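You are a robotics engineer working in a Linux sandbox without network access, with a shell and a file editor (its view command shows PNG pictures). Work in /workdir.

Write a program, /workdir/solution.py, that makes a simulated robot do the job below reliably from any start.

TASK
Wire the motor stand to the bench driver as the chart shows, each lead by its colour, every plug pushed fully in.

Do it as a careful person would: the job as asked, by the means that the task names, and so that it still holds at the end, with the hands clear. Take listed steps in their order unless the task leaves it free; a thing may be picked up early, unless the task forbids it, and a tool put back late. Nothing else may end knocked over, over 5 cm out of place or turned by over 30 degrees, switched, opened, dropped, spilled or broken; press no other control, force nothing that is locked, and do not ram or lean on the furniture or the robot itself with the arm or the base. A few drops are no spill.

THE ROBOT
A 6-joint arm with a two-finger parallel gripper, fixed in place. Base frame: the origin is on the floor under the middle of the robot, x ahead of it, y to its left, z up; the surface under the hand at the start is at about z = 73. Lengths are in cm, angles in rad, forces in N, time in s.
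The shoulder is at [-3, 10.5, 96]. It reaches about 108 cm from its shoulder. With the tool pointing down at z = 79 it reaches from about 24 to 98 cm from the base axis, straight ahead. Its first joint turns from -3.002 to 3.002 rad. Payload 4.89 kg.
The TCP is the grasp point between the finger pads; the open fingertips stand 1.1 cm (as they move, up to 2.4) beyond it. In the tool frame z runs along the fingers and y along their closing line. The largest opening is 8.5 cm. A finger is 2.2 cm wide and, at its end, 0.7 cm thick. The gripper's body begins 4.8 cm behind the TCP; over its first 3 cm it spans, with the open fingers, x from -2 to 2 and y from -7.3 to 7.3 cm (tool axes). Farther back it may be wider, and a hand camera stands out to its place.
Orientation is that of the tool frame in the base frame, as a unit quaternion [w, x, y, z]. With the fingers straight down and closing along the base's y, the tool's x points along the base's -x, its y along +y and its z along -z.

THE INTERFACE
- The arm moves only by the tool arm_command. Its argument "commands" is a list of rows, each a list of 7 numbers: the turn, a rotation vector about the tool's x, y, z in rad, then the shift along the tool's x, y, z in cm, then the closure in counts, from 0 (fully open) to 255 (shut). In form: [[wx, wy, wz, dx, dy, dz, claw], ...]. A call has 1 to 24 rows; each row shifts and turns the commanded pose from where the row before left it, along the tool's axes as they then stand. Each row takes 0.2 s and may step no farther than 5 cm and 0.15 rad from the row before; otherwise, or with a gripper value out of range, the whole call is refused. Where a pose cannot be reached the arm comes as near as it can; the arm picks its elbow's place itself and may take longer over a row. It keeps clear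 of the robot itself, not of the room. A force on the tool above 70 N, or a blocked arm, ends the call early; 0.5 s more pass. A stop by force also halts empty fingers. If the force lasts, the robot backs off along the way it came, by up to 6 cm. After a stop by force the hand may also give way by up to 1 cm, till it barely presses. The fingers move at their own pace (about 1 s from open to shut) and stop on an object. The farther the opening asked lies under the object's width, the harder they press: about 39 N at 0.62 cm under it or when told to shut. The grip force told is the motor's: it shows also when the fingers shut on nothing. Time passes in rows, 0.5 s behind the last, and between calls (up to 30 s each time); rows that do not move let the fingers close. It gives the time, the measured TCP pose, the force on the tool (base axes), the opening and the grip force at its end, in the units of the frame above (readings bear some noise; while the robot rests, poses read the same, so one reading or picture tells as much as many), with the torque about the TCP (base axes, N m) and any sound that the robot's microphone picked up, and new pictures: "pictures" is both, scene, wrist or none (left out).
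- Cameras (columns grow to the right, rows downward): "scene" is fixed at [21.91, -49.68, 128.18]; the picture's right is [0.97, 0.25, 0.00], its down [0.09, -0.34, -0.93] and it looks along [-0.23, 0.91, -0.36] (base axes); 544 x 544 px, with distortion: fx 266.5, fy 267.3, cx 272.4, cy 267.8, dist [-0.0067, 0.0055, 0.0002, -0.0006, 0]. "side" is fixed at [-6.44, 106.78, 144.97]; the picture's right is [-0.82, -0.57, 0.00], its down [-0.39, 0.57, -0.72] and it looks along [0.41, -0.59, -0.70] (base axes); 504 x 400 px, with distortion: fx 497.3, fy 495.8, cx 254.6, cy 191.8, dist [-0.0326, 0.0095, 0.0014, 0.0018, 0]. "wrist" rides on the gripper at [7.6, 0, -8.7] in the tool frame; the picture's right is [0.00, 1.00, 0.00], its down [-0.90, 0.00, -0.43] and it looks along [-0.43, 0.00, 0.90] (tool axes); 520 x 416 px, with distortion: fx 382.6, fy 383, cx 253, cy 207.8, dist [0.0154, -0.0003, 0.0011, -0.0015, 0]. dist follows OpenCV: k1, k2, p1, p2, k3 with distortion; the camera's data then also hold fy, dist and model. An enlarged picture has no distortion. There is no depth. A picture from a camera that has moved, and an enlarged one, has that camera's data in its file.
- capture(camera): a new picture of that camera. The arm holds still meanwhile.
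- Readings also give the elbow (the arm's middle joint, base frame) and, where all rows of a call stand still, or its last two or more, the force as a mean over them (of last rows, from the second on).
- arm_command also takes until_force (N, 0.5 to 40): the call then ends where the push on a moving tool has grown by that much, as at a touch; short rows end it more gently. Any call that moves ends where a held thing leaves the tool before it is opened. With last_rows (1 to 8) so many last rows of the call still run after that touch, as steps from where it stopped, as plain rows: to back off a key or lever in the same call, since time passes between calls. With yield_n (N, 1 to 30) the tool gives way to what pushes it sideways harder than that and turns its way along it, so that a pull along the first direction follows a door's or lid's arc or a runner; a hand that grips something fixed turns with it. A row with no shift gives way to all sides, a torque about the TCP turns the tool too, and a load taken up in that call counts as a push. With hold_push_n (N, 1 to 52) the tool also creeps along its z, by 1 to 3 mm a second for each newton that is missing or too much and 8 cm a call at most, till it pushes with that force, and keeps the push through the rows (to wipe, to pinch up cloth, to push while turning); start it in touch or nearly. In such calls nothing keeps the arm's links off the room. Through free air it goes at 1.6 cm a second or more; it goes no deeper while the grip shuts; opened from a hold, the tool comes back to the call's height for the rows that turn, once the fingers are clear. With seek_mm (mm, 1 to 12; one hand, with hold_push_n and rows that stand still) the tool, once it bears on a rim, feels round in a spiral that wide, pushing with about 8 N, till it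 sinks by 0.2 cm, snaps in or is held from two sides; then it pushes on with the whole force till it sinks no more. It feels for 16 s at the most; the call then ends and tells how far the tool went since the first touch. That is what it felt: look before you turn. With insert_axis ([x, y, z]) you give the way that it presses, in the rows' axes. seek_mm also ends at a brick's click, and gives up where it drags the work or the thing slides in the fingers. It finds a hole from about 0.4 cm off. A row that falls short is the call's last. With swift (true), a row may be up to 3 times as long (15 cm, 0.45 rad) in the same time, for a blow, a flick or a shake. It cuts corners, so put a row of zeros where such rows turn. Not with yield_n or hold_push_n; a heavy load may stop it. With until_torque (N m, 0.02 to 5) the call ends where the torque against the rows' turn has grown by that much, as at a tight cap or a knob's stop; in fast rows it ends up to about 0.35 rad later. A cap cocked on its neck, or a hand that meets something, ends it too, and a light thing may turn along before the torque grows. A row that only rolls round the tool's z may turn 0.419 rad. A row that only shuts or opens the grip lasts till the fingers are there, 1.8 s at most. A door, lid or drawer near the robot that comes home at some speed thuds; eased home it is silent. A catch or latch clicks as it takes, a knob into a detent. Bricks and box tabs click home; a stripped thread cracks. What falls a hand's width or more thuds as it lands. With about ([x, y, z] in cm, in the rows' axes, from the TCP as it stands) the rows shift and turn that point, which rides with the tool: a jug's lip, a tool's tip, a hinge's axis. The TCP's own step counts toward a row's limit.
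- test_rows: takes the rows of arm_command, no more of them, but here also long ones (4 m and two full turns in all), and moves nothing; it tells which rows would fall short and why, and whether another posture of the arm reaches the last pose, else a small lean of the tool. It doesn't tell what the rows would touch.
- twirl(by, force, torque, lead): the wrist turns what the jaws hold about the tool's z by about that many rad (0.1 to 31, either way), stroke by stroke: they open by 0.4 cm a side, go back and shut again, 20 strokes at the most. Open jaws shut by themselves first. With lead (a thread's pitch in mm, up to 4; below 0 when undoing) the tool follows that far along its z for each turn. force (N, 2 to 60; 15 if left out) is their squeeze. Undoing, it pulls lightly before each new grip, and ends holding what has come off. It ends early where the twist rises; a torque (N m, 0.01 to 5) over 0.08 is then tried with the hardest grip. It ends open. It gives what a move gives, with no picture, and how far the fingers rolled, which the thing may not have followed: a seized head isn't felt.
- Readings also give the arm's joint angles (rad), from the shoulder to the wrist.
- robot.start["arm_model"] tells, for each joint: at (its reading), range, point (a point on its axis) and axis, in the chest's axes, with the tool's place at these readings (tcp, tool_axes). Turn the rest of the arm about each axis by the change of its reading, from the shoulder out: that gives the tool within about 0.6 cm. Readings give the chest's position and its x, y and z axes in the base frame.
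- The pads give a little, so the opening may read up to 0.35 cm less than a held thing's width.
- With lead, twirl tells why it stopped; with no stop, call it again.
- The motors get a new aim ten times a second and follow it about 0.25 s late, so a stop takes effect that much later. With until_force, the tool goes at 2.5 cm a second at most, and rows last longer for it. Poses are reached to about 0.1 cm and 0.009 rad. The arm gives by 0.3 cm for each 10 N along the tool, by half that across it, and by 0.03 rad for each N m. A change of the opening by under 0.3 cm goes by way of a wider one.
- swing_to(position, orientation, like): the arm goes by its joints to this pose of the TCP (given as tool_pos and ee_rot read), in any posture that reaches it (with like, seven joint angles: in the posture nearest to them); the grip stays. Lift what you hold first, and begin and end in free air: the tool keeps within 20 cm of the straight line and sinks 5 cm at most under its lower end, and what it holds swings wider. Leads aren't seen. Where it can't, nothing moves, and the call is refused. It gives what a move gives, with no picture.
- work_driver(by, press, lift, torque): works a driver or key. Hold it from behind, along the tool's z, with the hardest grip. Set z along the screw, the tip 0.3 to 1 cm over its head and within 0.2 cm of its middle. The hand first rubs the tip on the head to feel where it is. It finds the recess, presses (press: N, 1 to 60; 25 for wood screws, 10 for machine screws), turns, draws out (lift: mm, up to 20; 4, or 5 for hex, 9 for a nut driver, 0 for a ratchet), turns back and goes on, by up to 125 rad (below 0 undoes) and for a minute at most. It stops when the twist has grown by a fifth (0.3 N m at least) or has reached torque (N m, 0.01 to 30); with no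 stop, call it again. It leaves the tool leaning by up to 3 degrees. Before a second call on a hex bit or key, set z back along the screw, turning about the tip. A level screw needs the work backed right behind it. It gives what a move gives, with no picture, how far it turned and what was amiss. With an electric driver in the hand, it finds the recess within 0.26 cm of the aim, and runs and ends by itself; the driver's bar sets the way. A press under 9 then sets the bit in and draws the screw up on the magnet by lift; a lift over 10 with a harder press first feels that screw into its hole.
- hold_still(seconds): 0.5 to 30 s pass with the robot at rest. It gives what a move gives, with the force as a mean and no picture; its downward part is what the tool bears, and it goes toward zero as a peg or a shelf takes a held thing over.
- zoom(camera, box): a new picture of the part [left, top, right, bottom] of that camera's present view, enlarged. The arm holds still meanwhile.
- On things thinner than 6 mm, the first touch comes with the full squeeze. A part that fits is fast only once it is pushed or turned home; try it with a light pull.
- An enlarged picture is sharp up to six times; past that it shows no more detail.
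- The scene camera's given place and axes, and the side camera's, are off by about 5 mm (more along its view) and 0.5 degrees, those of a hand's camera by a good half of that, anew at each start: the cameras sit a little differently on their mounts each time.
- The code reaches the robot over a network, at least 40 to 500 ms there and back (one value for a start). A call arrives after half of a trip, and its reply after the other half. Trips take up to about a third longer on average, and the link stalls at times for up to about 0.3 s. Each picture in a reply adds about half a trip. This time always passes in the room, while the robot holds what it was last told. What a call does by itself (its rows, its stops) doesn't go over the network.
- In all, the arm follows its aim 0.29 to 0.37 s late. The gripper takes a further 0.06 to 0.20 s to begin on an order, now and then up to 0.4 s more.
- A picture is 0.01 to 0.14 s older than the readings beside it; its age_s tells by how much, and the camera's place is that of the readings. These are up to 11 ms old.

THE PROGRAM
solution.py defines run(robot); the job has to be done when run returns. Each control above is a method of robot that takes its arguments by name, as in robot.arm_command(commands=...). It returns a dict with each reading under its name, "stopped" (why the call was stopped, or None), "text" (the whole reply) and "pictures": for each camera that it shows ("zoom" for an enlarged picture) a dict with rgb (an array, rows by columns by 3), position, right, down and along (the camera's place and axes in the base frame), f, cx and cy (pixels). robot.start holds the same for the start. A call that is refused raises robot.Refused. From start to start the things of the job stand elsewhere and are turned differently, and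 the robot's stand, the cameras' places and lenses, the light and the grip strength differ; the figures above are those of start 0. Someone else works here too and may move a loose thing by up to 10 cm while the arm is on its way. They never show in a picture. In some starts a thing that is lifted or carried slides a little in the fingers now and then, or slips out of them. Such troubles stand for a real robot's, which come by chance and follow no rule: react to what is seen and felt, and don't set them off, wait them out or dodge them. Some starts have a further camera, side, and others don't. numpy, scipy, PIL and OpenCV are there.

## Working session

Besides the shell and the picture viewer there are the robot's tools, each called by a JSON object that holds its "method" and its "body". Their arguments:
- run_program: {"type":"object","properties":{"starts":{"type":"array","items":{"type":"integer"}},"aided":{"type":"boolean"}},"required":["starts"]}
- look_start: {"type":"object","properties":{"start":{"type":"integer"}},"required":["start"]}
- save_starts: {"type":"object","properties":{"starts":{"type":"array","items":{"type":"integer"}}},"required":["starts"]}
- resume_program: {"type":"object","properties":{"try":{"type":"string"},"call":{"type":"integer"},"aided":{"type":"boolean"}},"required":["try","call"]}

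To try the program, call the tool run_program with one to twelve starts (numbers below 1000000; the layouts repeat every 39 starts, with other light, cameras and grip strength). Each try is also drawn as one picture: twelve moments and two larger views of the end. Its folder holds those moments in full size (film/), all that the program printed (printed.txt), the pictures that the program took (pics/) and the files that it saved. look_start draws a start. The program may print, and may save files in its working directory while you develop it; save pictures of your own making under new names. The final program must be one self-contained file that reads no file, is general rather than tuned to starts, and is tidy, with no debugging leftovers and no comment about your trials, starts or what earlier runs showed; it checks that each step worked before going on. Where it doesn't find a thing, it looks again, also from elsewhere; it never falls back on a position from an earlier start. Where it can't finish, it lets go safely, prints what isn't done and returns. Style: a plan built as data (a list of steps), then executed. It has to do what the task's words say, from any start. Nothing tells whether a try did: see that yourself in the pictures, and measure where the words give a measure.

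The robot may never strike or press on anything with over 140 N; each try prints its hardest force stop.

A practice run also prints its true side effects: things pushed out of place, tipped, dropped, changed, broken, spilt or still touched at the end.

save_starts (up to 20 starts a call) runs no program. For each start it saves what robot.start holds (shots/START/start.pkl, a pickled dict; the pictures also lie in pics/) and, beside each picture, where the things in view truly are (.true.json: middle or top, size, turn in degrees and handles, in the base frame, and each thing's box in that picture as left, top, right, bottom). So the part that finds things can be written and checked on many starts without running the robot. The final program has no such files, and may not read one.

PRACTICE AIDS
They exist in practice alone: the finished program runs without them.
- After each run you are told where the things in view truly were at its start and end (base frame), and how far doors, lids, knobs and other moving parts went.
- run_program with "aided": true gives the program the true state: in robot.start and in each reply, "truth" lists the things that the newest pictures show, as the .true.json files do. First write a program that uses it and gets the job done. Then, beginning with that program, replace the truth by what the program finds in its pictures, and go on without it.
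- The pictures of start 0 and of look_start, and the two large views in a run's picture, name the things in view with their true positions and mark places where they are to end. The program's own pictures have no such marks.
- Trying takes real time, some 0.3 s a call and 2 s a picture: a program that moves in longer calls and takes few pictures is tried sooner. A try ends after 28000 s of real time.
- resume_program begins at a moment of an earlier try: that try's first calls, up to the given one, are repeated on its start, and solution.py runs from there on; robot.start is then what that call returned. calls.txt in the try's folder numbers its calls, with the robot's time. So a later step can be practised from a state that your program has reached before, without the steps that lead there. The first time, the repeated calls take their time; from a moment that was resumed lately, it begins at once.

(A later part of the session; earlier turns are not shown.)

```bash
cd /workdir/dev; wc -l p1.py p2.py p3.py p4.py dbg.py; cat mk.sh; cat p4.py
```

```text
  386 p1.py
  286 p2.py
  139 p3.py
  555 p4.py
  127 dbg.py
 1493 total
#!/bin/bash
cd /workdir/dev
if [ "$1" = final ]; then cat p1.py p2.py p3.py p4.py > ../solution.py; else cat p1.py p2.py p3.py p4.py dbg.py $1 > ../solution.py; fi
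cd /workdir/tmp && python3 -c "
import sys; sys.dont_write_bytecode=True; sys.path.insert(0,'..'); import solution" && wc -l ../solution.py


# ---------------------------------------------------------------- the job

# Where the camera looks for the boxes from: x, y and yaw.
LOOKOUTS = ((18, 56, 0.0), (18, 40, 0.0), (22, 70, 0.0), (10, 52, 0.0), (24, 50, 0.5), (24, 60, -0.5), (34, 20, 0.0))
LOOKOUT_HEIGHT = 33.0
# The views of the sockets that calibrate the camera: distance, yaw, slant and lead.
CALIBRATION_VIEWS = ((27, 0.0, 1.2, 0.05), (27, 0.6, 0.9, 0.1), (27, -0.5, 0.9, 0.1), (25, 0.0, 0.6, -0.15))
# The parts of the bench that one picture takes in: the camera's place to the left, and from where to where.
SURVEY_STATIONS = ((6.0, -8.0, 33.0), (-22.0, -46.0, -5.0))
SURVEY_HEIGHT = 50.0
# The ways to hold the tool at a grasp, the best first: askew to the plug, lean and roll.
TILTS = ((0, 0, 0), (0, 0.12, 0), (0, 0.24, 0), (0, 0, 0.14), (0, 0, -0.14), (0, 0.2, 0.14), (0, 0.2, -0.14),
         (0, 0.38, 0), (0.25, 0, 0), (-0.25, 0, 0), (0, -0.2, 0), (0, -0.38, 0))
# Where a plug is gripped to be plugged in, and where else if it is only to be moved.
GRIP_BEHIND = 1.95
OTHER_GRIPS = (1.2, 0.5, 2.6)
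# The hand's way as it lays down a hanging lead: its distance from where the far plug is to lie, and its height.
LAYING_WAY = ((2, 43), (2, 40), (7, 36), (15, 30), (24, 21), (32, 11))
LAID_SPANS = (38.3, 31.0)
TETHER = 30.0
PIN_IN_HAND = (-3.6, 0.0, 2.0)
HOVER = 10.0
CARRY = 5.0
ARCH = 9.0
TOUCH = 3.0
SNAG = 7.0
PUSH = 25.0
SEATED_GAPS = (0.07, 0.1, 0.15)
ROUNDS = 3


def around(plug, margin):
    """The corners of the space round a plug."""
    space = corners((-PLUG_TAIL - margin, -0.6 - margin, 0), (PIN_LENGTH[plug.colour] + margin, 0.6 + margin, 0))
    return plug.front + space @ frame(plug.yaw, plug.pitch).T


@dataclass(frozen=True)
class Grasp:
    """How the hand takes a plug: its fingertips reach depth below the plug's axis.

    A grasp is true if the plug can be plugged in just as it is then held.
    """
    pose: Pose
    opening: float
    depth: float
    true: bool = True


class Job:
    """The robot at the bench, and what it has found out and done so far."""

    def __init__(self, robot):
        self.hand = Hand(robot)
        self.bench = None
        self.wiring = {}
        self.overview = None
        self.failures = []
        self.put_back_at = None

    # ---- getting about

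    def room(self, pose, opening=None, but=None):
        """The gap between the hand at a pose and the nearest solid, but for the plug in a given socket."""
        points = hand_points(self.hand.opening if opening is None else opening)
        if opening is None and self.put_back_at is not None:
            points = np.vstack([points, PIN_IN_HAND])
        return self.bench.clearance(pose.position + points @ pose.axes.T, but).min()

    def route(self, goal):
        """The lowest way to a pose that keeps the hand off the solids."""
        start, goal = self.hand.pose, self.hand.unwound(goal)[0]
        needed = min(1.5, 0.8 * self.room(start), 0.8 * self.room(goal))
        heights = start.position[2], goal.position[2]
        for level in np.arange(min(heights), max(heights) + 32, 3.0):
            first, second = (pose.shifted(max(level - pose.position[2], 0) * UP) for pose in (start, goal))
            if all(self.room(first.towards(second, share)) >= needed for share in np.linspace(0, 1, 25)):
                return first, self.hand.drawn_in(second), goal
        raise Trouble("there is no free way for the hand")

    def go(self, goal):
        if not self.hand.travel(*self.route(goal)) and np.linalg.norm(goal.position - self.hand.position) > 3:
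            raise Trouble("the hand was stopped on its way")

    def look_from(self, pose, at=None):
        self.go(self.hand.drawn_in(pose))
        return self.hand.look(at)

    # ---- finding out what is to be done

    def find_sockets(self, attempt):
        hand, found = self.hand, {}
        hand.travel(hand.pose.shifted(max(ROUGH_BENCH_Z + 39 - hand.position[2], 0) * UP))
        for x, y, yaw in LOOKOUTS[attempt:] + LOOKOUTS[:attempt]:
            pose = Pose.placing(CAMERA_PLACE, np.array([x, y, ROUGH_BENCH_Z + LOOKOUT_HEIGHT]), yaw, 0.38)
            hand.travel(pose.shifted(max(hand.position[2] - pose.position[2], 0) * UP), pose)
            views = [hand.look()]
            found.update(find_boxes(views[0], yaw))
            if len(found) == len(SOCKET_NAMES):
                break
        else:
            raise Trouble("the boxes were not found")
        self.bench = bench = Bench(list(found.values()))
        for distance, yaw, slant, lead in CALIBRATION_VIEWS:
            views.append(self.look_from(Pose.viewing(bench.at(0, 0, SOCKET_HEIGHT), distance, bench.yaw + yaw, slant, lead)))
        mount, boxes, _ = calibrate(views, bench.boxes, hand.mount)
        mount, boxes, misfit = calibrate(views, boxes, mount)
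        if misfit > 0.5:
            raise Trouble("the views of the sockets do not agree")
        hand.mount, self.bench = mount, Bench(boxes)
        return True

    def read_wiring(self, attempt):
        bench = self.bench
        aside, back, up = ((0, 0, 0), (-3, 4, 2), (-6, -3, -2), (2, 0, 5), (-3, 8, -4))[attempt % 5]
        eye = bench.at(-21 - back, aside - 2, LOOKOUT_HEIGHT + up)
        chart = read_chart(self.look_from(Pose.placing(CAMERA_PLACE, eye, bench.yaw, 0.87)))
        if chart is None:
            raise Trouble("the chart cannot be read")
        self.wiring = {bench.sockets[label]: colour for colour in COLOURS for label in chart[colour]}
        return True

    def survey(self, shift=0.0):
        """Pictures of the whole bench from above."""
        bench, hand, views = self.bench, self.hand, []
        here = bench.local(hand.position)[1]
        hand.travel(hand.drawn_in(hand.pose.shifted(max(bench.z + 17 - hand.position[2], 0) * UP)))
        hand.opening = WIDE_OPEN
        for left, start, end in sorted(SURVEY_STATIONS, key=lambda station: abs(station[0] - here)):
            pose = Pose.viewing(bench.at(-12, left + shift), SURVEY_HEIGHT, bench.yaw, 0.06, 0.15)
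            region = corners((-28, start + min(shift, 0), 0), (6, end + max(shift, 0), 0))
            views.append(self.look_from(pose, bench.at(*region.T)))
        hand.opening = ASTRIDE
        return views

    def map_bench(self, attempt):
        views = self.survey()
        self.bench.learn_top(self.bench.overlook(views))
        self.overview = self.bench.overlook(views)
        return True

    def loose_plugs(self, colour, attempt):
        """The plugs of a lead that lie on the bench; where some are missing, it looks again from elsewhere."""
        wanted = len(self.open_sockets(colour))
        if self.overview is None:
            self.overview = self.bench.overlook(self.survey())
        if len(self.overview.plugs(colour)) < wanted:
            self.overview = self.bench.overlook(self.survey((-9, 5, -16)[attempt % 3]))
        return self.overview.plugs(colour)[:wanted]

    def open_sockets(self, colour):
        sockets = [s for s, wanted in self.wiring.items() if wanted == colour and s not in self.bench.seated]
        return sorted(sockets, key=lambda socket: self.bench.local(socket.place)[1])

    def filled_sockets(self, colour):
        return [socket for socket, there in self.bench.seated.items() if there == colour]

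    # ---- taking hold

    def grasp_at(self, point, yaw, opening=ASTRIDE, lift=0.0):
        """The best grasp with the fingertips astride a point and lift above the bench, or None."""
        for askew, lean, roll in TILTS:
            depth = point[2] - self.bench.z - np.hypot(lift, 1.1 * np.sin(abs(lean)) + 1.75 * np.sin(abs(roll)))
            if depth < 0.04 or (askew and opening < ASTRIDE):
                continue
            reach = FINGERTIP - depth / (np.cos(lean) * np.cos(roll))
            pose = self.hand.unwound(Pose.placing([0, 0, reach], point, yaw + askew, lean, roll))[0]
            if self.hand.reaches(pose) and self.room(pose, opening) > 0.35:
                return Grasp(pose, opening, depth)
        return None

    def plug_grasp(self, plug, overview=None):
        """The best grasp of a plug, or None; what lies round the plug is heeded if an overview is given."""
        for behind, opening in product((GRIP_BEHIND, *OTHER_GRIPS), (ASTRIDE, NARROW)):
            point = plug.behind(behind)
            point[2] = max(point[2], self.bench.z + PLUG_RADIUS)
            lift = overview.finger_height(plug, behind, opening) if overview else 0.0
            if lift is None:
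                continue
            grasp = self.grasp_at(point, plug.yaw, opening, max(lift, point[2] - self.bench.z - 0.95))
            if grasp is not None:
                return replace(grasp, true=behind == GRIP_BEHIND and -0.45 < plug.pitch - grasp.pose.lean < 0.13)
        return None

    def free_plugs(self, colour, attempt):
        """The loose plugs of a lead that the hand can take, and has not failed at twice."""
        return [plug for plug in self.loose_plugs(colour, attempt)
                if self.failures_near(plug.front) < 2 and self.plug_grasp(plug, self.overview)]

    def failures_near(self, place):
        return sum(np.linalg.norm((place - failed)[:2]) < 2.5 for failed in self.failures)

    def hover(self, pose, aside=0.0):
        pose = pose.shifted(HOVER * UP + aside * heading(pose.yaw + np.pi / 2))
        while self.room(pose) < 1:
            pose = pose.shifted(UP)
        return pose

    def examine(self, plug):
        """Looks at a plug from two sides close by; gives its exact pose, and its grasp."""
        self.failures.append(plug.front)
        above = replace(self.plug_grasp(plug, self.overview).pose, roll=0.0)
        side = min((self.hover(above, aside) for aside in (-5, 5)),
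                   key=lambda pose: pose.position[2] + 0.05 * abs(self.hand.stretch(pose) - 55))
        views = [self.look_from(pose, around(plug, 3.0)) for pose in (side, self.hover(above))]
        overview = self.bench.overlook(views[1:])
        near = [p for p in overview.plugs(plug.colour) if np.linalg.norm(p.behind(1.5) - plug.behind(1.5)) < 2.5]
        if not near:
            raise Trouble(f"the {plug.colour} plug is not where it was")
        plug = fit_plug(views, replace(near[0], front=near[0].behind(0.2) + 0.1 * UP), (0.3, 0.15, 0.3, 0.06, 0.1))
        grasp = self.plug_grasp(plug, overview)
        if grasp is None or plug.score < 0.3:
            raise Trouble(f"the {plug.colour} plug is not free")
        return plug, grasp

    def seize(self, grasp):
        """Brings the fingertips down to a plug and grips it; checks that it is a plug that they hold."""
        hand, above = self.hand, grasp.pose.shifted(1.6 * UP)
        hand.opening = grasp.opening
        hand.travel(above.shifted(2 * UP), above, step=2.0)
        hand.settle(above, 0.2)
        for _ in range(3):
            hand.travel(grasp.pose.shifted(-0.05 * UP), step=0.16, until_force=TOUCH)
            if hand.position[2] - grasp.pose.position[2] < min(grasp.depth + 0.03, 0.2):
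                break
        else:
            raise Trouble("the fingers land on something")
        hand.grip(SHUT)
        if not 1.05 < hand.width < 1.36:
            raise Trouble(f"the fingers shut to {hand.width:.2f} cm")

    def seize_seated(self, socket, gap):
        pose = self.seat_pose([-GRIP_BEHIND, 0, 1.8], 0.0, socket).shifted(-gap * heading(socket.yaw))
        self.go(self.hand.drawn_in(pose.shifted(CARRY * UP)))
        self.seize(Grasp(pose, ASTRIDE, FINGERTIP - 1.8))

    def carry(self, *goals):
        """Moves the held plug through poses, and stops if its lead catches."""
        through = self.hand.travel(*goals, step=2.0, until_force=SNAG)
        if self.hand.width < 0.7:
            raise Trouble("the plug slipped out")
        if not through:
            raise Trouble("the lead caught")

    def lift(self, by):
        self.carry(self.hand.drawn_in(self.hand.pose.shifted(by * UP)))

    def let_go(self):
        """Opens the fingers, and lifts them clear."""
        hand = self.hand
        if hand.opening == SHUT:
            hand.grip(ASTRIDE)
        self.put_back_at = None
        hand.travel(hand.drawn_in(hand.pose.shifted(max(self.bench.z + 11 - hand.position[2], 0) * UP)), step=1.5)
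        hand.opening = ASTRIDE

    def put_down(self, pose):
        self.carry(*self.route(pose.shifted(2.5 * UP)))
        self.hand.travel(self.hand.unwound(pose)[0].shifted(-0.1 * UP), step=0.25, until_force=TOUCH)
        self.let_go()

    # ---- bringing plugs into the open

    def comfort(self, colour):
        """For each cell of the bench, how well it suits a plug that is to be taken up from there."""
        bench, hand = self.bench, self.hand
        ahead, left, _ = np.moveaxis(bench.local(bench.places), 2, 0)
        from_edge = bench.distance_to(~bench.top)
        from_waist, from_base = (np.linalg.norm((bench.places - axis)[..., :2], axis=2) for axis in (hand.waist, 0))
        comfort = (2.0 * np.minimum(bench.distance_to(self.overview.others(colour)), 3.5)
                   + 2.0 * np.minimum(from_edge, 6)
                   + 2.0 * np.minimum(bench.clearance(bench.places), 8)
                   + 0.25 * np.minimum(np.hypot(left, 2 * np.minimum(ahead + 15, 0)), 18)
                   - np.maximum(from_waist - ARM_REACH - WRIST_AHEAD, 0) - np.maximum(BODY_RADIUS + 2 - from_base, 0))
        return (comfort * (from_edge > 2.5)).astype(np.float32)

    def resting(self, held, place, yaw):
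        """The pose that puts a plug down at a place as it is held, or None if it could not be taken up again."""
        pose = replace(held, position=np.append(place[:2], held.position[2]), yaw=yaw)
        if self.hand.reaches(pose) and self.room(pose, ASTRIDE) > 0.5 and self.grasp_at(place, yaw) is not None:
            return pose
        return None

    def set_aside(self, plug, grasp):
        """Moves a plug to a clear place near by."""
        bench = self.bench
        places = bench.places[::5, ::5].reshape(-1, 3)
        pivot, distances = plug.behind(16), np.linalg.norm(places - plug.behind(GRIP_BEHIND), axis=1)
        merit = (self.comfort(plug.colour)[::5, ::5].ravel() - 0.2 * distances - 100 * (distances < 2.5)
                 - 0.3 * np.abs(np.linalg.norm(places - pivot, axis=1) - 14))
        for socket in self.filled_sockets(plug.colour):
            merit -= 100 * (np.linalg.norm(places - socket.place + PLUG_TAIL * heading(socket.yaw), axis=1) > TETHER)
        rests = (self.resting(grasp.pose, places[k], bearing(places[k] - pivot)) for k in np.argsort(-merit)[:1000])
        rest = next((pose for pose in rests if pose is not None), None)
        if rest is None:
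            raise Trouble(f"there is no room for the {plug.colour} plug")
        self.take(grasp)
        self.lift(3)
        self.put_down(rest)

    def laying_way(self, colour, held):
        """The poses that lift a whole lead by one plug, and lay it down where both plugs lie clear."""
        bench, hand = self.bench, self.hand
        comfort, from_lumps = self.comfort(colour), bench.distance_to(self.overview.lumps(colour))
        places = bench.places[::10, ::10][comfort[::10, ::10] > 0]
        options = [(yaw, span) for yaw in np.arange(0, 2 * np.pi, 0.1) for span in LAID_SPANS]
        merits = []
        for yaw, span in options:
            line = places[:, None] - np.outer(np.linspace(0, span, 19), heading(yaw))
            merits.append(bench.read(comfort, line[:, [0, -1]]).sum(axis=1) + 0.4 * span - 0.7 * abs(wrap(yaw - held.yaw))
                          + 2 * np.minimum(bench.read(from_lumps, line).min(axis=1), 2.5)
                          - 0.08 * np.linalg.norm(places - held.position, axis=1))
        for option, k in zip(*np.unravel_index(np.argsort(-np.ravel(merits))[:4000], np.shape(merits))):
            yaw, span = options[option]
            landing = places[k] - span * heading(yaw)
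            way = [replace(held, position=landing + min(out, span) * heading(yaw) + up * UP, yaw=yaw) for out, up in LAYING_WAY]
            if not hand.reaches(way[0]):
                continue
            rest = self.resting(held, places[k], yaw)
            if rest is not None and self.grasp_at(landing, yaw + np.pi) is not None:
                return [hand.unwound(hand.drawn_in(pose))[0] for pose in way] + [rest]
        raise Trouble(f"there is no room for the {colour} lead")

    def lay(self, way):
        self.lift(4)
        bend = self.hand.pose.towards(way[0], 0.3)
        self.carry(*self.route(self.hand.drawn_in(bend.shifted((self.bench.z + 26 - bend.position[2]) * UP))), *way[:-1])
        self.put_down(way[-1])

    def take(self, grasp):
        self.overview = None
        self.seize(grasp)
        self.put_back_at = grasp.pose

    def lay_anew(self, colour, free):
        """Lays a lead down anew, by a free plug or else by its seated one."""
        if free:
            _, grasp = self.examine(free[0])
            way = self.laying_way(colour, grasp.pose)
            self.take(grasp)
        elif self.filled_sockets(colour):
            socket = self.filled_sockets(colour)[0]
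            way = self.laying_way(colour, Pose(socket.place + (FINGERTIP - SOCKET_HEIGHT) * UP, socket.yaw))
            self.unplug(socket, way[-1])
        else:
            self.failures.clear()
            raise Trouble(f"neither plug of the {colour} lead can be gripped")
        self.lay(way)
        self.failures.clear()

    def unplug(self, socket, rest):
        hand, self.overview = self.hand, None
        self.seize_seated(socket, 0.0)
        if not hand.travel(hand.pose.shifted(-3.5 * heading(socket.yaw)), step=0.3, until_force=PUSH):
            raise Trouble(f"the plug in {socket} does not come out")
        del self.bench.seated[socket]
        self.put_back_at = rest

    def lay_out(self, attempt):
        """Lays anew a loose lead that has a plug out of sight or out of the hand's reach; tells if none has."""
        loose = [colour for colour in COLOURS if not self.filled_sockets(colour)]
        for colour in sorted(loose, key=lambda colour: len(self.loose_plugs(colour, attempt))):
            free = self.free_plugs(colour, attempt)
            if free and sum(self.plug_grasp(plug) is not None for plug in self.loose_plugs(colour, attempt)) < 2:
                self.lay_anew(colour, free)
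                return False
        return True

    # ---- plugging in

    def held(self, guess):
        """The plug between the fingers, as the hand camera sees it."""
        hand = self.hand
        plug = fit_plug([hand.look(around(guess, 1.6))], guess, (0.2, 0.06, 0.15, 0.02, 0.05), hidden=(-2.8, -0.1))
        if plug.score < 0.3 or not 1.0 < hand.width < 1.4:
            raise Trouble(f"the {plug.colour} plug is not in the fingers")
        return plug

    def seat_pose(self, front, pitch, socket):
        """The pose at which a held plug is home; front is its place in the tool frame."""
        for lean in (-pitch, 0.05 - pitch, 0.1 - pitch):
            for roll in (0, 0.06, 0.12, 0.18):
                pose = Pose.placing(front, socket.place, socket.yaw, lean, roll)
                if self.hand.reaches(pose) and self.room(pose, SHUT, socket) > 0.1:
                    return pose
        raise Trouble("the plug sits badly in the fingers")

    def push_home(self, socket):
        """Pushes the held plug in, and lets go of it while still bearing on it lightly."""
        hand, inward = self.hand, heading(socket.yaw)
        hand.travel(hand.pose.shifted(3.4 * inward), step=0.16, until_force=PUSH)
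        hand.travel(hand.pose.shifted(0.25 * inward))
        self.let_go()

    def insert(self, plug, socket):
        """Carries the plug that was just gripped to its socket, and pushes it home."""
        hand, inward, pin = self.hand, heading(socket.yaw), PIN_LENGTH[plug.colour]
        front = (plug.front - hand.position) @ hand.axes * [1, 0, 1]
        pitch = plug.pitch - hand.pose.lean
        self.lift(CARRY)
        gate = hand.drawn_in(self.seat_pose(front, pitch, socket).shifted(3.0 * UP - (pin + 2.0) * inward))
        # The way leads over the other leads, so that the cable comes down on them and does not sweep them along.
        over = hand.drawn_in(gate.shifted(ARCH * UP - 1.5 * inward))
        bend = hand.pose.towards(hand.unwound(over)[0], 0.3)
        self.carry(*self.route(hand.drawn_in(bend.shifted((over.position[2] - bend.position[2]) * UP))), over, gate)
        for seek in (3, 6):
            pose = hand.pose
            plug = self.held(Plug(plug.colour, hand.position + hand.axes @ front, pose.yaw, pitch + pose.lean))
            front, pitch = (plug.front - hand.position) @ hand.axes, plug.pitch - pose.lean
            home = self.seat_pose(front, pitch, socket)
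            ready = home.shifted(-(pin + 0.35) * inward)
            if hand.travel(ready.shifted(-0.6 * inward), ready, step=1.0, until_force=SNAG):
                hand.settle(ready, 0.1)
                axis = (inward @ hand.axes).tolist()
                hand.command([np.zeros(6)] * 3, hold_push_n=18, seek_mm=seek, insert_axis=axis)
                if (home.position - hand.position) @ inward < pin - 0.6:
                    self.bench.seated[socket] = plug.colour
                    return self.push_home(socket)
            hand.travel(hand.pose.shifted(-2.0 * inward), step=0.5)
            self.carry(gate)
        raise Trouble(f"the {plug.colour} plug does not go into {socket}")

    def gap(self, socket):
        """How far a plug stands out from its socket, or None if it is not there."""
        guess = Plug(self.wiring[socket], socket.place - 0.2 * heading(socket.yaw), socket.yaw)
        view = self.look_from(Pose.viewing(guess.behind(1), 22, socket.yaw, 0.1, 0.25), around(guess, 2.5))
        plug = fit_plug([view], guess, (0.4, 0.05, 0.02, 0.02, 0.02), hidden=(0.01, 2))
        body = plug.front + grid(np.linspace(-2.5, -0.5, 11), spread(0.3, 0.1), [0.3])[:, :, 0] @ frame(plug.yaw).T
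        share = view.sample(self.bench.colours(view)[0][..., COLOURS.index(plug.colour)], body).mean()
        return (socket.place - plug.front) @ heading(socket.yaw) if share > 0.4 and plug.score > 0.25 else None

    def make_fast(self, socket):
        """Checks that a plug is fully in, and pushes it home if it is not."""
        for allowed in SEATED_GAPS:
            gap = self.gap(socket)
            if gap is None:
                del self.bench.seated[socket]
                raise Trouble(f"{socket} is empty")
            if gap < allowed:
                return
            self.seize_seated(socket, gap)
            self.push_home(socket)
        raise Trouble(f"the plug in {socket} is not fully in")

    def wire(self, colour, attempt):
        """Plugs in one end of a lead, or else brings an end into the open; tells whether both are in."""
        bench, sockets = self.bench, self.open_sockets(colour)
        if not sockets:
            return True
        free = self.free_plugs(colour, attempt)
        if len(free) < len(sockets):
            self.lay_anew(colour, free)
            return False
        comfort = bench.read(self.comfort(colour), np.array([plug.behind(GRIP_BEHIND) for plug in free]))
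        plug = free[np.argmin(comfort)]
        leftmost = bench.local(plug.front)[1] >= max(bench.local(other.front)[1] for other in free)
        socket = sockets[-1 if leftmost else 0]
        plug, grasp = self.examine(plug)
        if not grasp.true:
            self.set_aside(plug, grasp)
            return False
        self.take(grasp)
        self.insert(plug, socket)
        self.failures.clear()
        self.make_fast(socket)
        return not self.open_sockets(colour)

    def inspect(self, attempt):
        """Looks at every plug once more."""
        for socket in sorted(self.bench.seated, key=lambda socket: socket.place[1]):
            self.make_fast(socket)
        return True

    def withdraw(self, attempt):
        self.go(self.hand.drawn_in(Pose(self.bench.at(-18, -10, 30), self.bench.yaw)))
        return True

    def recover(self):
        """Puts down what the hand holds, and lifts the hand clear."""
        hand, self.overview = self.hand, None
        if self.bench is None:
            return
        if self.put_back_at is not None and hand.width > 0.7:
            try:
                self.put_down(self.put_back_at)
            except Trouble:
                down = (self.bench.z + FINGERTIP + 0.2 - hand.position[2]) * UP
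                hand.travel(hand.pose.shifted(down), step=0.4, until_force=TOUCH)
        self.let_go()


# ---------------------------------------------------------------- the plan

@dataclass(frozen=True)
class Step:
    """An action is called with its arguments and the number of the attempt, till it says that it is done."""
    title: str
    action: Callable
    arguments: tuple = ()
    attempts: int = 3


def looking_plan(job):
    return [Step("find the sockets", job.find_sockets),
            Step("read the chart", job.read_wiring, attempts=5),
            Step("map the bench", job.map_bench)]


def wiring_plan(job):
    """The leads go in from the inner sockets outward, so that none has to wind round another."""
    ends = {colour: [socket for socket, wanted in job.wiring.items() if wanted == colour] for colour in COLOURS}
    order = sorted(COLOURS, key=lambda colour: np.linalg.norm(ends[colour][0].place - ends[colour][1].place).round())
    plan = []
    for colour in order:
        plan += [Step("bring the loose plugs into the open", job.lay_out, attempts=4),
                 Step(f"wire {ends[colour][0]} to {ends[colour][1]} with the {colour} lead", job.wire, (colour,), 9)]
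    return plan + [Step("check that every plug is fully in", job.inspect, attempts=8)]


def execute(job, plan):
    """Works off the steps; gives those that did not work out."""
    undone = []
    for step in plan:
        for attempt in range(step.attempts):
            try:
                if step.action(*step.arguments, attempt):
                    break
            except Trouble as trouble:
                print(f"{step.title}: {trouble}")
                job.recover()
        else:
            undone.append(step)
    return undone


def run(robot):
    job = Job(robot)
    for step in looking_plan(job):
        if execute(job, [step]):
            print(f"Not done: could not {step.title}; nothing is wired.")
            return
    for _ in range(ROUNDS):
        undone = execute(job, wiring_plan(job))
        missing = [socket for socket in job.wiring if socket not in job.bench.seated]
        if not missing:
            break
    undone += execute(job, [Step("take the hand clear", job.withdraw)])
    for step in undone:
        print(f"Not done: {step.title}")
    for socket in missing:
        print(f"Not done: the {job.wiring[socket]} plug is not in {socket}")
    if not undone and not missing:
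        print("All plugs are in.")
```

```bash
cd /workdir; ls -la --time-style=full-iso runs/022_start5004 | tail -12; cat runs/022_start5004/printed.txt; tail -25 runs/022_start5004/log.txt; for d in runs/022_*; do echo $d $(ls -l --time-style=+%H:%M:%S $d/log.txt | awk '{print $6}') $(wc -l < $d/calls.txt) $(tail -1 $d/calls.txt); done; cat dev/dbg.py
```

```text
-rw-r--r--  1 agent agent    8741 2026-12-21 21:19:09.104084912 +0000 log.txt
-rw-r--r--  1 agent agent  695569 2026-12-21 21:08:28.944046859 +0000 map001.pkz
-rw-r--r--  1 agent agent  711608 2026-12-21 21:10:24.784053745 +0000 map003.pkz
-rw-r--r--  1 agent agent  705514 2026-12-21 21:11:46.760058618 +0000 map007.pkz
-rw-r--r--  1 agent agent  717911 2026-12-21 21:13:16.776063969 +0000 map011.pkz
-rw-r--r--  1 agent agent  714901 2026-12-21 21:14:34.840068609 +0000 map015.pkz
-rw-r--r--  1 agent agent  715137 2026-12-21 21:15:49.336073037 +0000 map019.pkz
-rw-r--r--  1 agent agent  723172 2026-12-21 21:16:56.036077002 +0000 map023.pkz
-rw-r--r--  1 agent agent  725246 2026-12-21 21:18:03.780081029 +0000 map027.pkz
drwxr-xr-x  2 agent agent    4096 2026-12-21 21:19:11.185425534 +0000 pics
-rw-r--r--  1 agent agent       0 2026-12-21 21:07:03.108041757 +0000 printed.txt
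-rw-r--r--  1 agent agent   71438 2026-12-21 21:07:02.547146480 +0000 solution.py
[431|538]   seize [0.04 0.12 0.09] z 75.45 lean 0.00 roll 0.00 yaw 1.57 open 2.10 width 1.21
[446|564]   fit#21 yellow moved [-0.04  0.04  0.15] z 7.20 yaw 0.01 pitch 0.06 score 0.76 truth-est [-0.02 -0.06  0.05] tilt 93
[455|575]    stop [52.97 70.49 78.9 ] F [-6.19 -0.57  0.79] w 1.21 stopped in row 3: it sank and bears again, or is held from two sides; the commanded pose is now the measured o ['heard: snap']
[458|577]    stop [52.97 70.5  78.9 ] F [-2.6 -0.2  0.3] w 1.21 stopped in row 7: the force on the tool changed by as much as was asked; the commanded pose now lies on the ro []
[464|582]   pressed [ 0.45 -0.05]
[466|584]   fit#22 yellow moved [ 0.27 -0.02  0.  ] z 3.99 yaw 0.00 pitch -0.01 score 0.83 truth-est [-0.04  0.01  0.01] tilt 89
[466|584]   gap driver U -0.07
[476|592] map#23 yell[-15,-16] blue[-20,21] blue[-19,-20]
[486|600]   fit#24 yellow moved [ 0.09 -0.01 -0.25] z 0.45 yaw -1.39 pitch 0.02 score 0.79 truth-est [-0.07 -0.04  0.17] tilt 90
[494|603]    stop [38.96 43.75 75.4 ] F [-0.47  0.65  0.28] w 2.15 stopped in row 13: the force on the tool changed by as much as was asked; the commanded pose now lies on the r []
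[495|604]   seize [0.04 0.08 0.06] z 75.42 lean 0.00 roll 0.00 yaw -1.39 open 2.10 width 1.22
[511|626]   fit#25 yellow moved [ 0.1   0.02 -0.06] z 7.00 yaw 0.00 pitch 0.01 score 0.75 truth-est [-0.17 -0.01  0.21] tilt 89
[523|643]    stop [52.72 45.77 79.03] F [-7.82  0.06 -0.08] w 1.22 stopped in row 3: it sank and bears again, or is held from two sides; the commanded pose is now the measured o ['heard: snap']
[526|646]    stop [52.85 45.78 78.87] F [-0.7  0.1 -1.3] w 1.22 stopped in row 8: the force on the tool changed by as much as was asked; the commanded pose now lies on the ro []
[531|650]   pressed [ 0.38 -0.07]
[533|652]   fit#26 yellow moved [ 0.24 -0.01 -0.01] z 4.01 yaw 0.01 pitch 0.00 score 0.86 truth-est [-0.07 -0.06  0.01] tilt 89
[533|652]   gap stand B -0.04
[543|660] map#27 blue[-19,-20] blue[-20,21]
[553|668]   fit#28 blue moved [ 0.09 -0.01 -0.25] z 0.45 yaw 1.59 pitch -0.00 score 0.71 truth-est [-0.08 -0.05  0.15] tilt 90
[561|671]    stop [34.55 77.64 75.42] F [ 1.3 -0.4 -0.2] w 2.14 stopped in row 13: the force on the tool changed by as much as was asked; the commanded pose now lies on the r []
[562|672]   seize [-0.01  0.01  0.08] z 75.44 lean 0.00 roll 0.00 yaw 1.59 open 2.10 width 1.19
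[581|700]   fit#29 blue moved [-0.04  0.03  0.13] z 7.19 yaw 0.01 pitch 0.02 score 0.69 truth-est [-0.1  -0.04  0.03] tilt 90
[593|717]    stop [52.81 67.01 78.92] F [-5.91  0.21  0.78] w 1.19 stopped in row 3: it sank and bears again, or is held from two sides; the commanded pose is now the measured o ['heard: snap']
[596|720]    stop [52.85 67.04 78.89] F [-3.4 -4.1 -1.1] w 1.19 stopped in row 8: the force on the tool changed by as much as was asked; the commanded pose now lies on the ro []
[601|725]   pressed [0.38 0.02]
runs/022_start24 21:26:23 371 371 894.5 s arm_command
runs/022_start5004 21:19:09 202 202 603.7 s zoom
runs/022_start5009 21:23:10 244 244 767.2 s arm_command
runs/022_start5011 21:22:44 259 259 679.4 s arm_command
runs/022_start5014 21:26:30 291 291 907.5 s arm_command
runs/022_start5017 21:19:54 235 235 591.8 s arm_command
runs/022_start5020 21:21:49 240 240 645.7 s arm_command
runs/022_start5030 21:23:07 248 248 729.4 s arm_command
runs/022_start5045 21:22:06 254 254 642.3 s arm_command
runs/022_start5053 21:24:28 273 273 771.7 s arm_command
runs/022_start5055 21:23:35 260 260 693.2 s arm_command
runs/022_start5057 21:25:24 265 265 804.2 s arm_command


# ================= debugging (not part of the final program)
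import pickle as _pk, time as _tm, sys
np.set_printoptions(precision=2, suppress=True, linewidth=170)
_S = dict(n=0, truth=[], clock=0, t0=_tm.time(), job=None)
_logf = open('log.txt', 'w')
def _log(*a):
    print(f"[{_S['clock']:.0f}|{_tm.time()-_S['t0']:.0f}]", *a, file=_logf); _logf.flush()
def _save(name, I):
    _S['n'] += 1; cv2.imwrite(f"d{_S['n']:03d}_{name}.jpg", I); return _S['n']
def _wrap(cls, name):
    def deco(f):
        old = getattr(cls, name) if cls else globals()[name]
        g = lambda *a, **k: f(old, *a, **k)
        setattr(cls, name, g) if cls else globals().__setitem__(name, g)
    return deco
@_wrap(Hand, 'note')
def _(old, s, r):
    _S['clock'] = r['clock']; old(s, r)
    ex = [l for l in r['text'].split('\n') if l.startswith('heard')]
    if r['stopped'] or ex: _log('   stop', s.position, 'F', s.force, 'w', s.width, (r['stopped'] or '')[:110], ex)
    return r
class _Rob:
    def __init__(s, r): s.r = r; s.start = r.start; s.Refused = r.Refused
    def __getattr__(s, n):
        def f(**k):
            o = getattr(s.r, n)(**k)
            if n in ('zoom', 'capture') and 'truth' in o: _S['truth'] = o['truth']
            return o
        return f
def _err(p):
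    T = [t for t in _S['truth'] if t['name'] == p.colour + ' plug']
    if not T: return ''
    t = min(T, key=lambda t: np.linalg.norm(t['centre'] - p.behind(0.7)))
    return 'truth-est', (t['centre'] - p.behind(0.7)) @ frame(p.yaw), 'tilt', t.get('tilt')
def _drawfit(v, plug, pin=(0, 0)):
    I = v.rgb[..., ::-1].astype(np.uint8).copy()
    pts = plug_contour(v, plug, pin)[0]
    for p in v.project(plug.front + pts @ frame(plug.yaw, plug.pitch).T): cv2.circle(I, tuple(p.round().astype(int).tolist()), 1, (0, 0, 255), -1)
    return I
@_wrap(None, 'fit_plug')
def _(old, views, guess, doubt, hidden=(0, 0)):
    with_pin = hidden; p = old(views, guess, doubt, hidden)
    n = _save('fit', np.hstack([_drawfit(v, p, with_pin) for v in views]))
    if hidden[0] < 0: _dump(f'held{n:03d}', views=[_pack(v) for v in views], guess=astuple(guess))
    _log(f'  fit#{n}', p.colour, 'moved', (p.front - guess.front) @ frame(guess.yaw), 'z %.2f yaw %.2f pitch %.2f score %.2f' % (p.front[2] - _S['job'].bench.z, p.yaw, p.pitch, p.score), *_err(p))
    return p
def _draw(ov, plugs=()):
    pal = np.array([[255, 255, 255], [0, 200, 0], [0, 220, 255], [255, 80, 0]], np.float32)
    I = np.where(ov.seen[..., None], np.where(ov.bench.top[..., None], 60, 30), 0) + ov.anything[..., None] * np.array([0, 0, 90])
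    L = ov.layers[..., :4] * ov.bench.top[..., None]; I = I * (1 - L.max(2, keepdims=True)) + L @ pal
    I = np.clip(I, 0, 255).astype(np.uint8).copy()
    c = lambda p: tuple(((ov.bench.local(p)[:2] - Bench.CORNER) / 0.1)[::-1].round().astype(int).tolist())
    for p, txt, col in plugs:
        cv2.arrowedLine(I, c(p.behind(3)), c(p.behind(-1.6)), (255, 0, 255), 1, tipLength=0.3)
        cv2.putText(I, txt, tuple(np.add(c(p.front), (-30, -14)).tolist()), 0, 0.5, col, 1)
    return I[60:440, 70:920]
@_wrap(Job, 'survey')
def _(old, s, *a):
    _S['views'] = old(s, *a); return _S['views']
def _map(s, ov, marks, name='map'):
    I = _draw(ov, marks)
    V = np.hstack([v.rgb[..., ::-1].astype(np.uint8) for v in sorted(_S['views'], key=lambda v: v.position[1])])
    V = cv2.resize(V, (I.shape[1], V.shape[0] * I.shape[1] // V.shape[1]), interpolation=cv2.INTER_AREA)
    return _save(name, np.vstack([V, I]))
def _marks(s):
    ov, M, T = s.overview, [], []
    for c in COLOURS:
        for p in ov.plugs(c)[:len(s.open_sockets(c))]:
            g = s.plug_grasp(p, ov); t = f'{p.score:.2f}' + ('G' if s.plug_grasp(p) is None else 'X' if g is None else ('' if g.true else 'o') + 'n' * (g.opening < ASTRIDE) + 'h' * int(g.depth < 0.13))
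            M.append((p, t, (255, 255, 0))); T.append(f'{c[:4]}{s.bench.local(p.front)[:2].round().astype(int).tolist()}{t[4:]}')
    return M, ' '.join(T).replace(', ', ',')
@_wrap(Job, 'free_plugs')
def _(old, s, colour, attempt):
    P = old(s, colour, attempt)
    if _S.get('ov') is not s.overview:
        _S['ov'] = s.overview; M, T = _marks(s); n = _map(s, s.overview, M); _dump(f'map{n:03d}', views=[_pack(v) for v in _S['views']]); _log(f'map#{n}', T)
    return P
@_wrap(Job, 'laying_way')
def _(old, s, c, held):
    t = _tm.time(); w = old(s, c, held); L = s.bench.local
    _log('RELAY', c, 'from', L(held.position)[:2].round(), 'landing', L(w[0].position - 2 * heading(w[0].yaw))[:2].round(), 'rest', L(w[-1].position)[:2].round(), '%.1fs' % (_tm.time() - t)); return w
@_wrap(Job, 'set_aside')
def _(old, s, p, g):
    _log('ASIDE', p.colour, s.bench.local(p.behind(2))[:2].round()); old(s, p, g); _log('  put at', s.bench.local(s.hand.position)[:2].round())
@_wrap(Job, 'unplug')
def _(old, s, k, r):
    _log('UNPLUG', str(k)); old(s, k, r)
@_wrap(None, 'calibrate')
def _(old, *a):
    r = old(*a); _log('cal', r[0][:3], r[0][3:] * 100, [b.middle for b in r[1]], round(r[2], 3)); return r
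@_wrap(Job, 'seize')
def _(old, s, g):
    try: old(s, g)
    finally: _log('  seize', s.hand.position - g.pose.position, 'z %.2f lean %.2f roll %.2f yaw %.2f open %.2f width %.2f' % (s.hand.position[2], g.pose.lean, g.pose.roll, g.pose.yaw, g.opening, s.hand.width))
@_wrap(Job, 'push_home')
def _(old, s, *a):
    p = s.hand.position; old(s, *a); _log('  pressed', (s.hand.position - p)[:2])
@_wrap(Job, 'gap')
def _(old, s, k):
    g = old(s, k); _log('  gap', str(k), g and round(g, 2)); return g
@_wrap(Trouble, '__init__')
def _(old, s, *a):
    old(s, *a); _log('TROUBLE', *a)
@_wrap(Job, '__init__')
def _(old, s, r):
    _S['job'] = s; old(s, _Rob(r))
def _pack(v):
    d = dict(v.__dict__); d['rgb'] = v.rgb.astype(np.uint8); d['truth'] = _S['truth']; return d
def _state(b):
    return dict(boxes=[(x.name, x.middle, x.yaw) for x in b.boxes], top=np.packbits(b.top), seated={(s.box, s.name): c for s, c in b.seated.items()})
def _dump(name, **k):
    import gzip; _pk.dump(dict(k, bench=_state(_S['job'].bench)), gzip.open(name + '.pkz', 'wb', 1))
_said = []
def print(*a, file=None, _p=print):
    if file is not None: return _p(*a, file=file)
    if a[0].startswith(('Not done', 'All')): _p(*a)
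class _Enough(BaseException): pass
@_wrap(Hand, 'call')
def _(old, s, c, **k):
    if _S['clock'] > 1500: raise _Enough()
    return old(s, c, **k)
@_wrap(None, 'run')
def _(old, r):
    try: old(r)
    except _Enough: print('Not done: cut off by the debug limit')
```

```bash
cd /workdir/dev; cat p3.py; free -g; nproc
```

```text
# ---------------------------------------------------------------- the hand

def hand_points(opening):
    """Points on the surface of the hand, in the tool frame."""
    levels, half_x, half_y = np.transpose(HAND_OUTLINE[::-1])
    along = np.linspace(-1, 1, 9)
    ring = np.array([(side, t) for side in (-1, 1) for t in along] + [(t, side) for side in (-1, 1) for t in along[2:-2:2]])
    points = [grid(*np.linspace(low, high, 3).T).reshape(-1, 3) for low, high in HAND_FITTINGS]
    for z in np.linspace(levels[0], levels[-1], 36):
        width = np.interp(z, levels, half_y)
        if z > -8:
            width = min(width + max(opening - ASTRIDE, -0.9 * (z > -2)) / 2, 7.4)
        points.append(np.column_stack([ring * [np.interp(z, levels, half_x), width], np.full(len(ring), z)]))
    return np.vstack(points)


class Hand:
    """The gripper with its camera, moved by poses in the base frame."""

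    def __init__(self, robot):
        self.robot = robot
        self.opening = WIDE_OPEN
        self.note(robot.start)
        self.waist = np.add(robot.start["chest position"], robot.start["arm_model"]["point"][0])
        self.picture = robot.start["pictures"]["wrist"]
        told = np.transpose([self.picture[axis] for axis in ("right", "down", "along")])
        self.camera_axes = self.axes.T @ told
        self.mount = np.append((self.picture["position"] - self.position) @ told, np.zeros(3))

    def note(self, reply):
        self.position = np.array(reply["tool_pos"])
        self.axes = Rotation.from_quat(np.roll(reply["ee_rot"], -1)).as_matrix()
        self.width = reply["width"]
        self.force = np.array(reply.get("mean force", reply["wrist_force"]))
        self.joints = reply["joint angles"]
        return reply

    @property
    def pose(self):
        ahead = -self.axes[:, 0]
        winding = self.joints[0] - self.joints[-1]
        yaw = winding + wrap(np.arctan2(ahead[1], ahead[0]) - winding)
        return Pose(self.position, yaw, np.arcsin(ahead[2]), np.arctan2(self.axes[2, 1], -self.axes[2, 2]))

    # ---- what the arm can do

    def wrist(self, pose):
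        return pose.position - WRIST_LENGTH * pose.axes[:, 2]

    def stretch(self, pose):
        x, y, z = self.wrist(pose) - self.waist
        return np.hypot(np.sqrt(max(x * x + y * y - WRIST_ASIDE ** 2, 0)) - WRIST_AHEAD, z)

    def unwound(self, pose):
        """The same pose, with the yaw at which the wrist comes to it."""
        x, y, _ = self.wrist(pose) - self.waist
        swing = np.arctan2(y, x) - np.arcsin(min(WRIST_ASIDE / np.hypot(x, y), 1))
        return replace(pose, yaw=swing + wrap(pose.yaw - swing)), abs(wrap(pose.yaw - swing))

    def reaches(self, pose):
        return (self.stretch(pose) < ARM_REACH and np.linalg.norm(self.wrist(pose)[:2]) > BODY_RADIUS
                and self.unwound(pose)[1] < WRIST_TURN)

    def drawn_in(self, pose):
        """The pose, drawn level toward the robot as far as the arm's reach needs."""
        inward = (self.waist - self.wrist(pose)) * [1, 1, 0]
        poses = (pose.shifted(share * inward) for share in np.arange(0, 0.5, 0.003))
        return next((near for near in poses if self.stretch(near) < ARM_REACH), pose)

    # ---- moving

    def call(self, control, **arguments):
        try:
            return getattr(self.robot, control)(**arguments)
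        except self.robot.Refused as refusal:
            raise Trouble(f"the robot refuses: {refusal}") from refusal

    def command(self, rows, **options):
        claw = float(np.clip((WIDE_OPEN - self.opening) / 0.0346, 0, 255)) if self.opening > SHUT else 255.0
        commands = [[float(value) for value in row] + [claw] for row in rows]
        return self.note(self.call("arm_command", commands=commands, **options))

    def travel(self, *goals, step=4.0, **options):
        """Moves along straight lines through poses; tells whether it came through without a stop."""
        start, position, axes = self.pose, self.position, self.axes
        rows = []
        for goal in goals:
            turn = np.abs(np.subtract(astuple(goal)[1:], astuple(start)[1:])).sum()
            count = int(max(np.linalg.norm(goal.position - start.position) / step, turn / 0.14)) + 1
            for k in range(1, count + 1):
                pose = start.towards(goal, k / count)
                rows.append(np.append(Rotation.from_matrix(axes.T @ pose.axes).as_rotvec(), (pose.position - position) @ axes))
                position, axes = pose.position, pose.axes
            start = goal
        rows += [np.zeros(6)] * 2
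        return not any(self.command(rows[k:k + 24], **options)["stopped"] for k in range(0, len(rows), 24))

    def settle(self, goal, tolerance):
        """Takes out the last error of a move."""
        for _ in range(2):
            if np.linalg.norm(goal.position - self.position) > tolerance:
                self.travel(goal, step=0.5)
        if np.linalg.norm(goal.position - self.position) > 0.4:
            raise Trouble("the hand does not come to its place")

    def grip(self, opening):
        self.opening = opening
        self.command([np.zeros(6)])

    # ---- looking

    def view(self, picture):
        tip = np.interp(self.width, [2.5, 6.0, 8.5], [FINGERTIP, 2.0, 1.15]) + 0.1
        side = np.array([(-0.1, tip), (0.9, tip), (1.5, tip - 0.8), (3.3, -4.0), (-0.1, -4.0)]) + [self.width / 2, 0]
        finger = np.array([(x, y, z) for x in (-1.25, 1.25) for y, z in side])
        fingers = [self.position + finger * [1, sign, 1] @ self.axes.T for sign in (-1, 1)]
        return View(picture, self.position, self.mount, fingers)

    def shoot(self, control, name, **arguments):
        """A new picture; while it comes out overexposed, a few more are taken, and the darkest is kept."""
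        pictures = []
        while len(pictures) < 6 and all(np.mean(picture["rgb"][..., 1] > CLIPPED) > 0.3 for picture in pictures):
            pictures.append(self.call(control, camera="wrist", **arguments)["pictures"][name])
        return self.view(min(pictures, key=lambda picture: picture["rgb"].mean()))

    def look(self, at=None):
        """A new picture, enlarged to hold the given points."""
        if at is None:
            return self.shoot("capture", "wrist")
        right, down, along = (self.axes @ self.camera_axes).T
        whole = self.view({**self.picture, "right": right, "down": down, "along": along})
        size = np.array(whole.rgb.shape[1::-1])
        pixels = np.clip(whole.project(at), 0, size)
        half = size / 2 * np.clip(np.max(np.ptp(pixels, axis=0) / size), 0.2, 1)
        middle = np.clip((pixels.min(axis=0) + pixels.max(axis=0)) / 2, half, size - half)
        box = np.clip(np.round([middle - half, middle + half]), 0, size).ravel().astype(int).tolist()
        return self.shoot("zoom", "zoom", box=box)
               total        used        free      shared  buff/cache   available
Mem:               3           0           3           0           0           3
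Swap:              0           0           0
2
```

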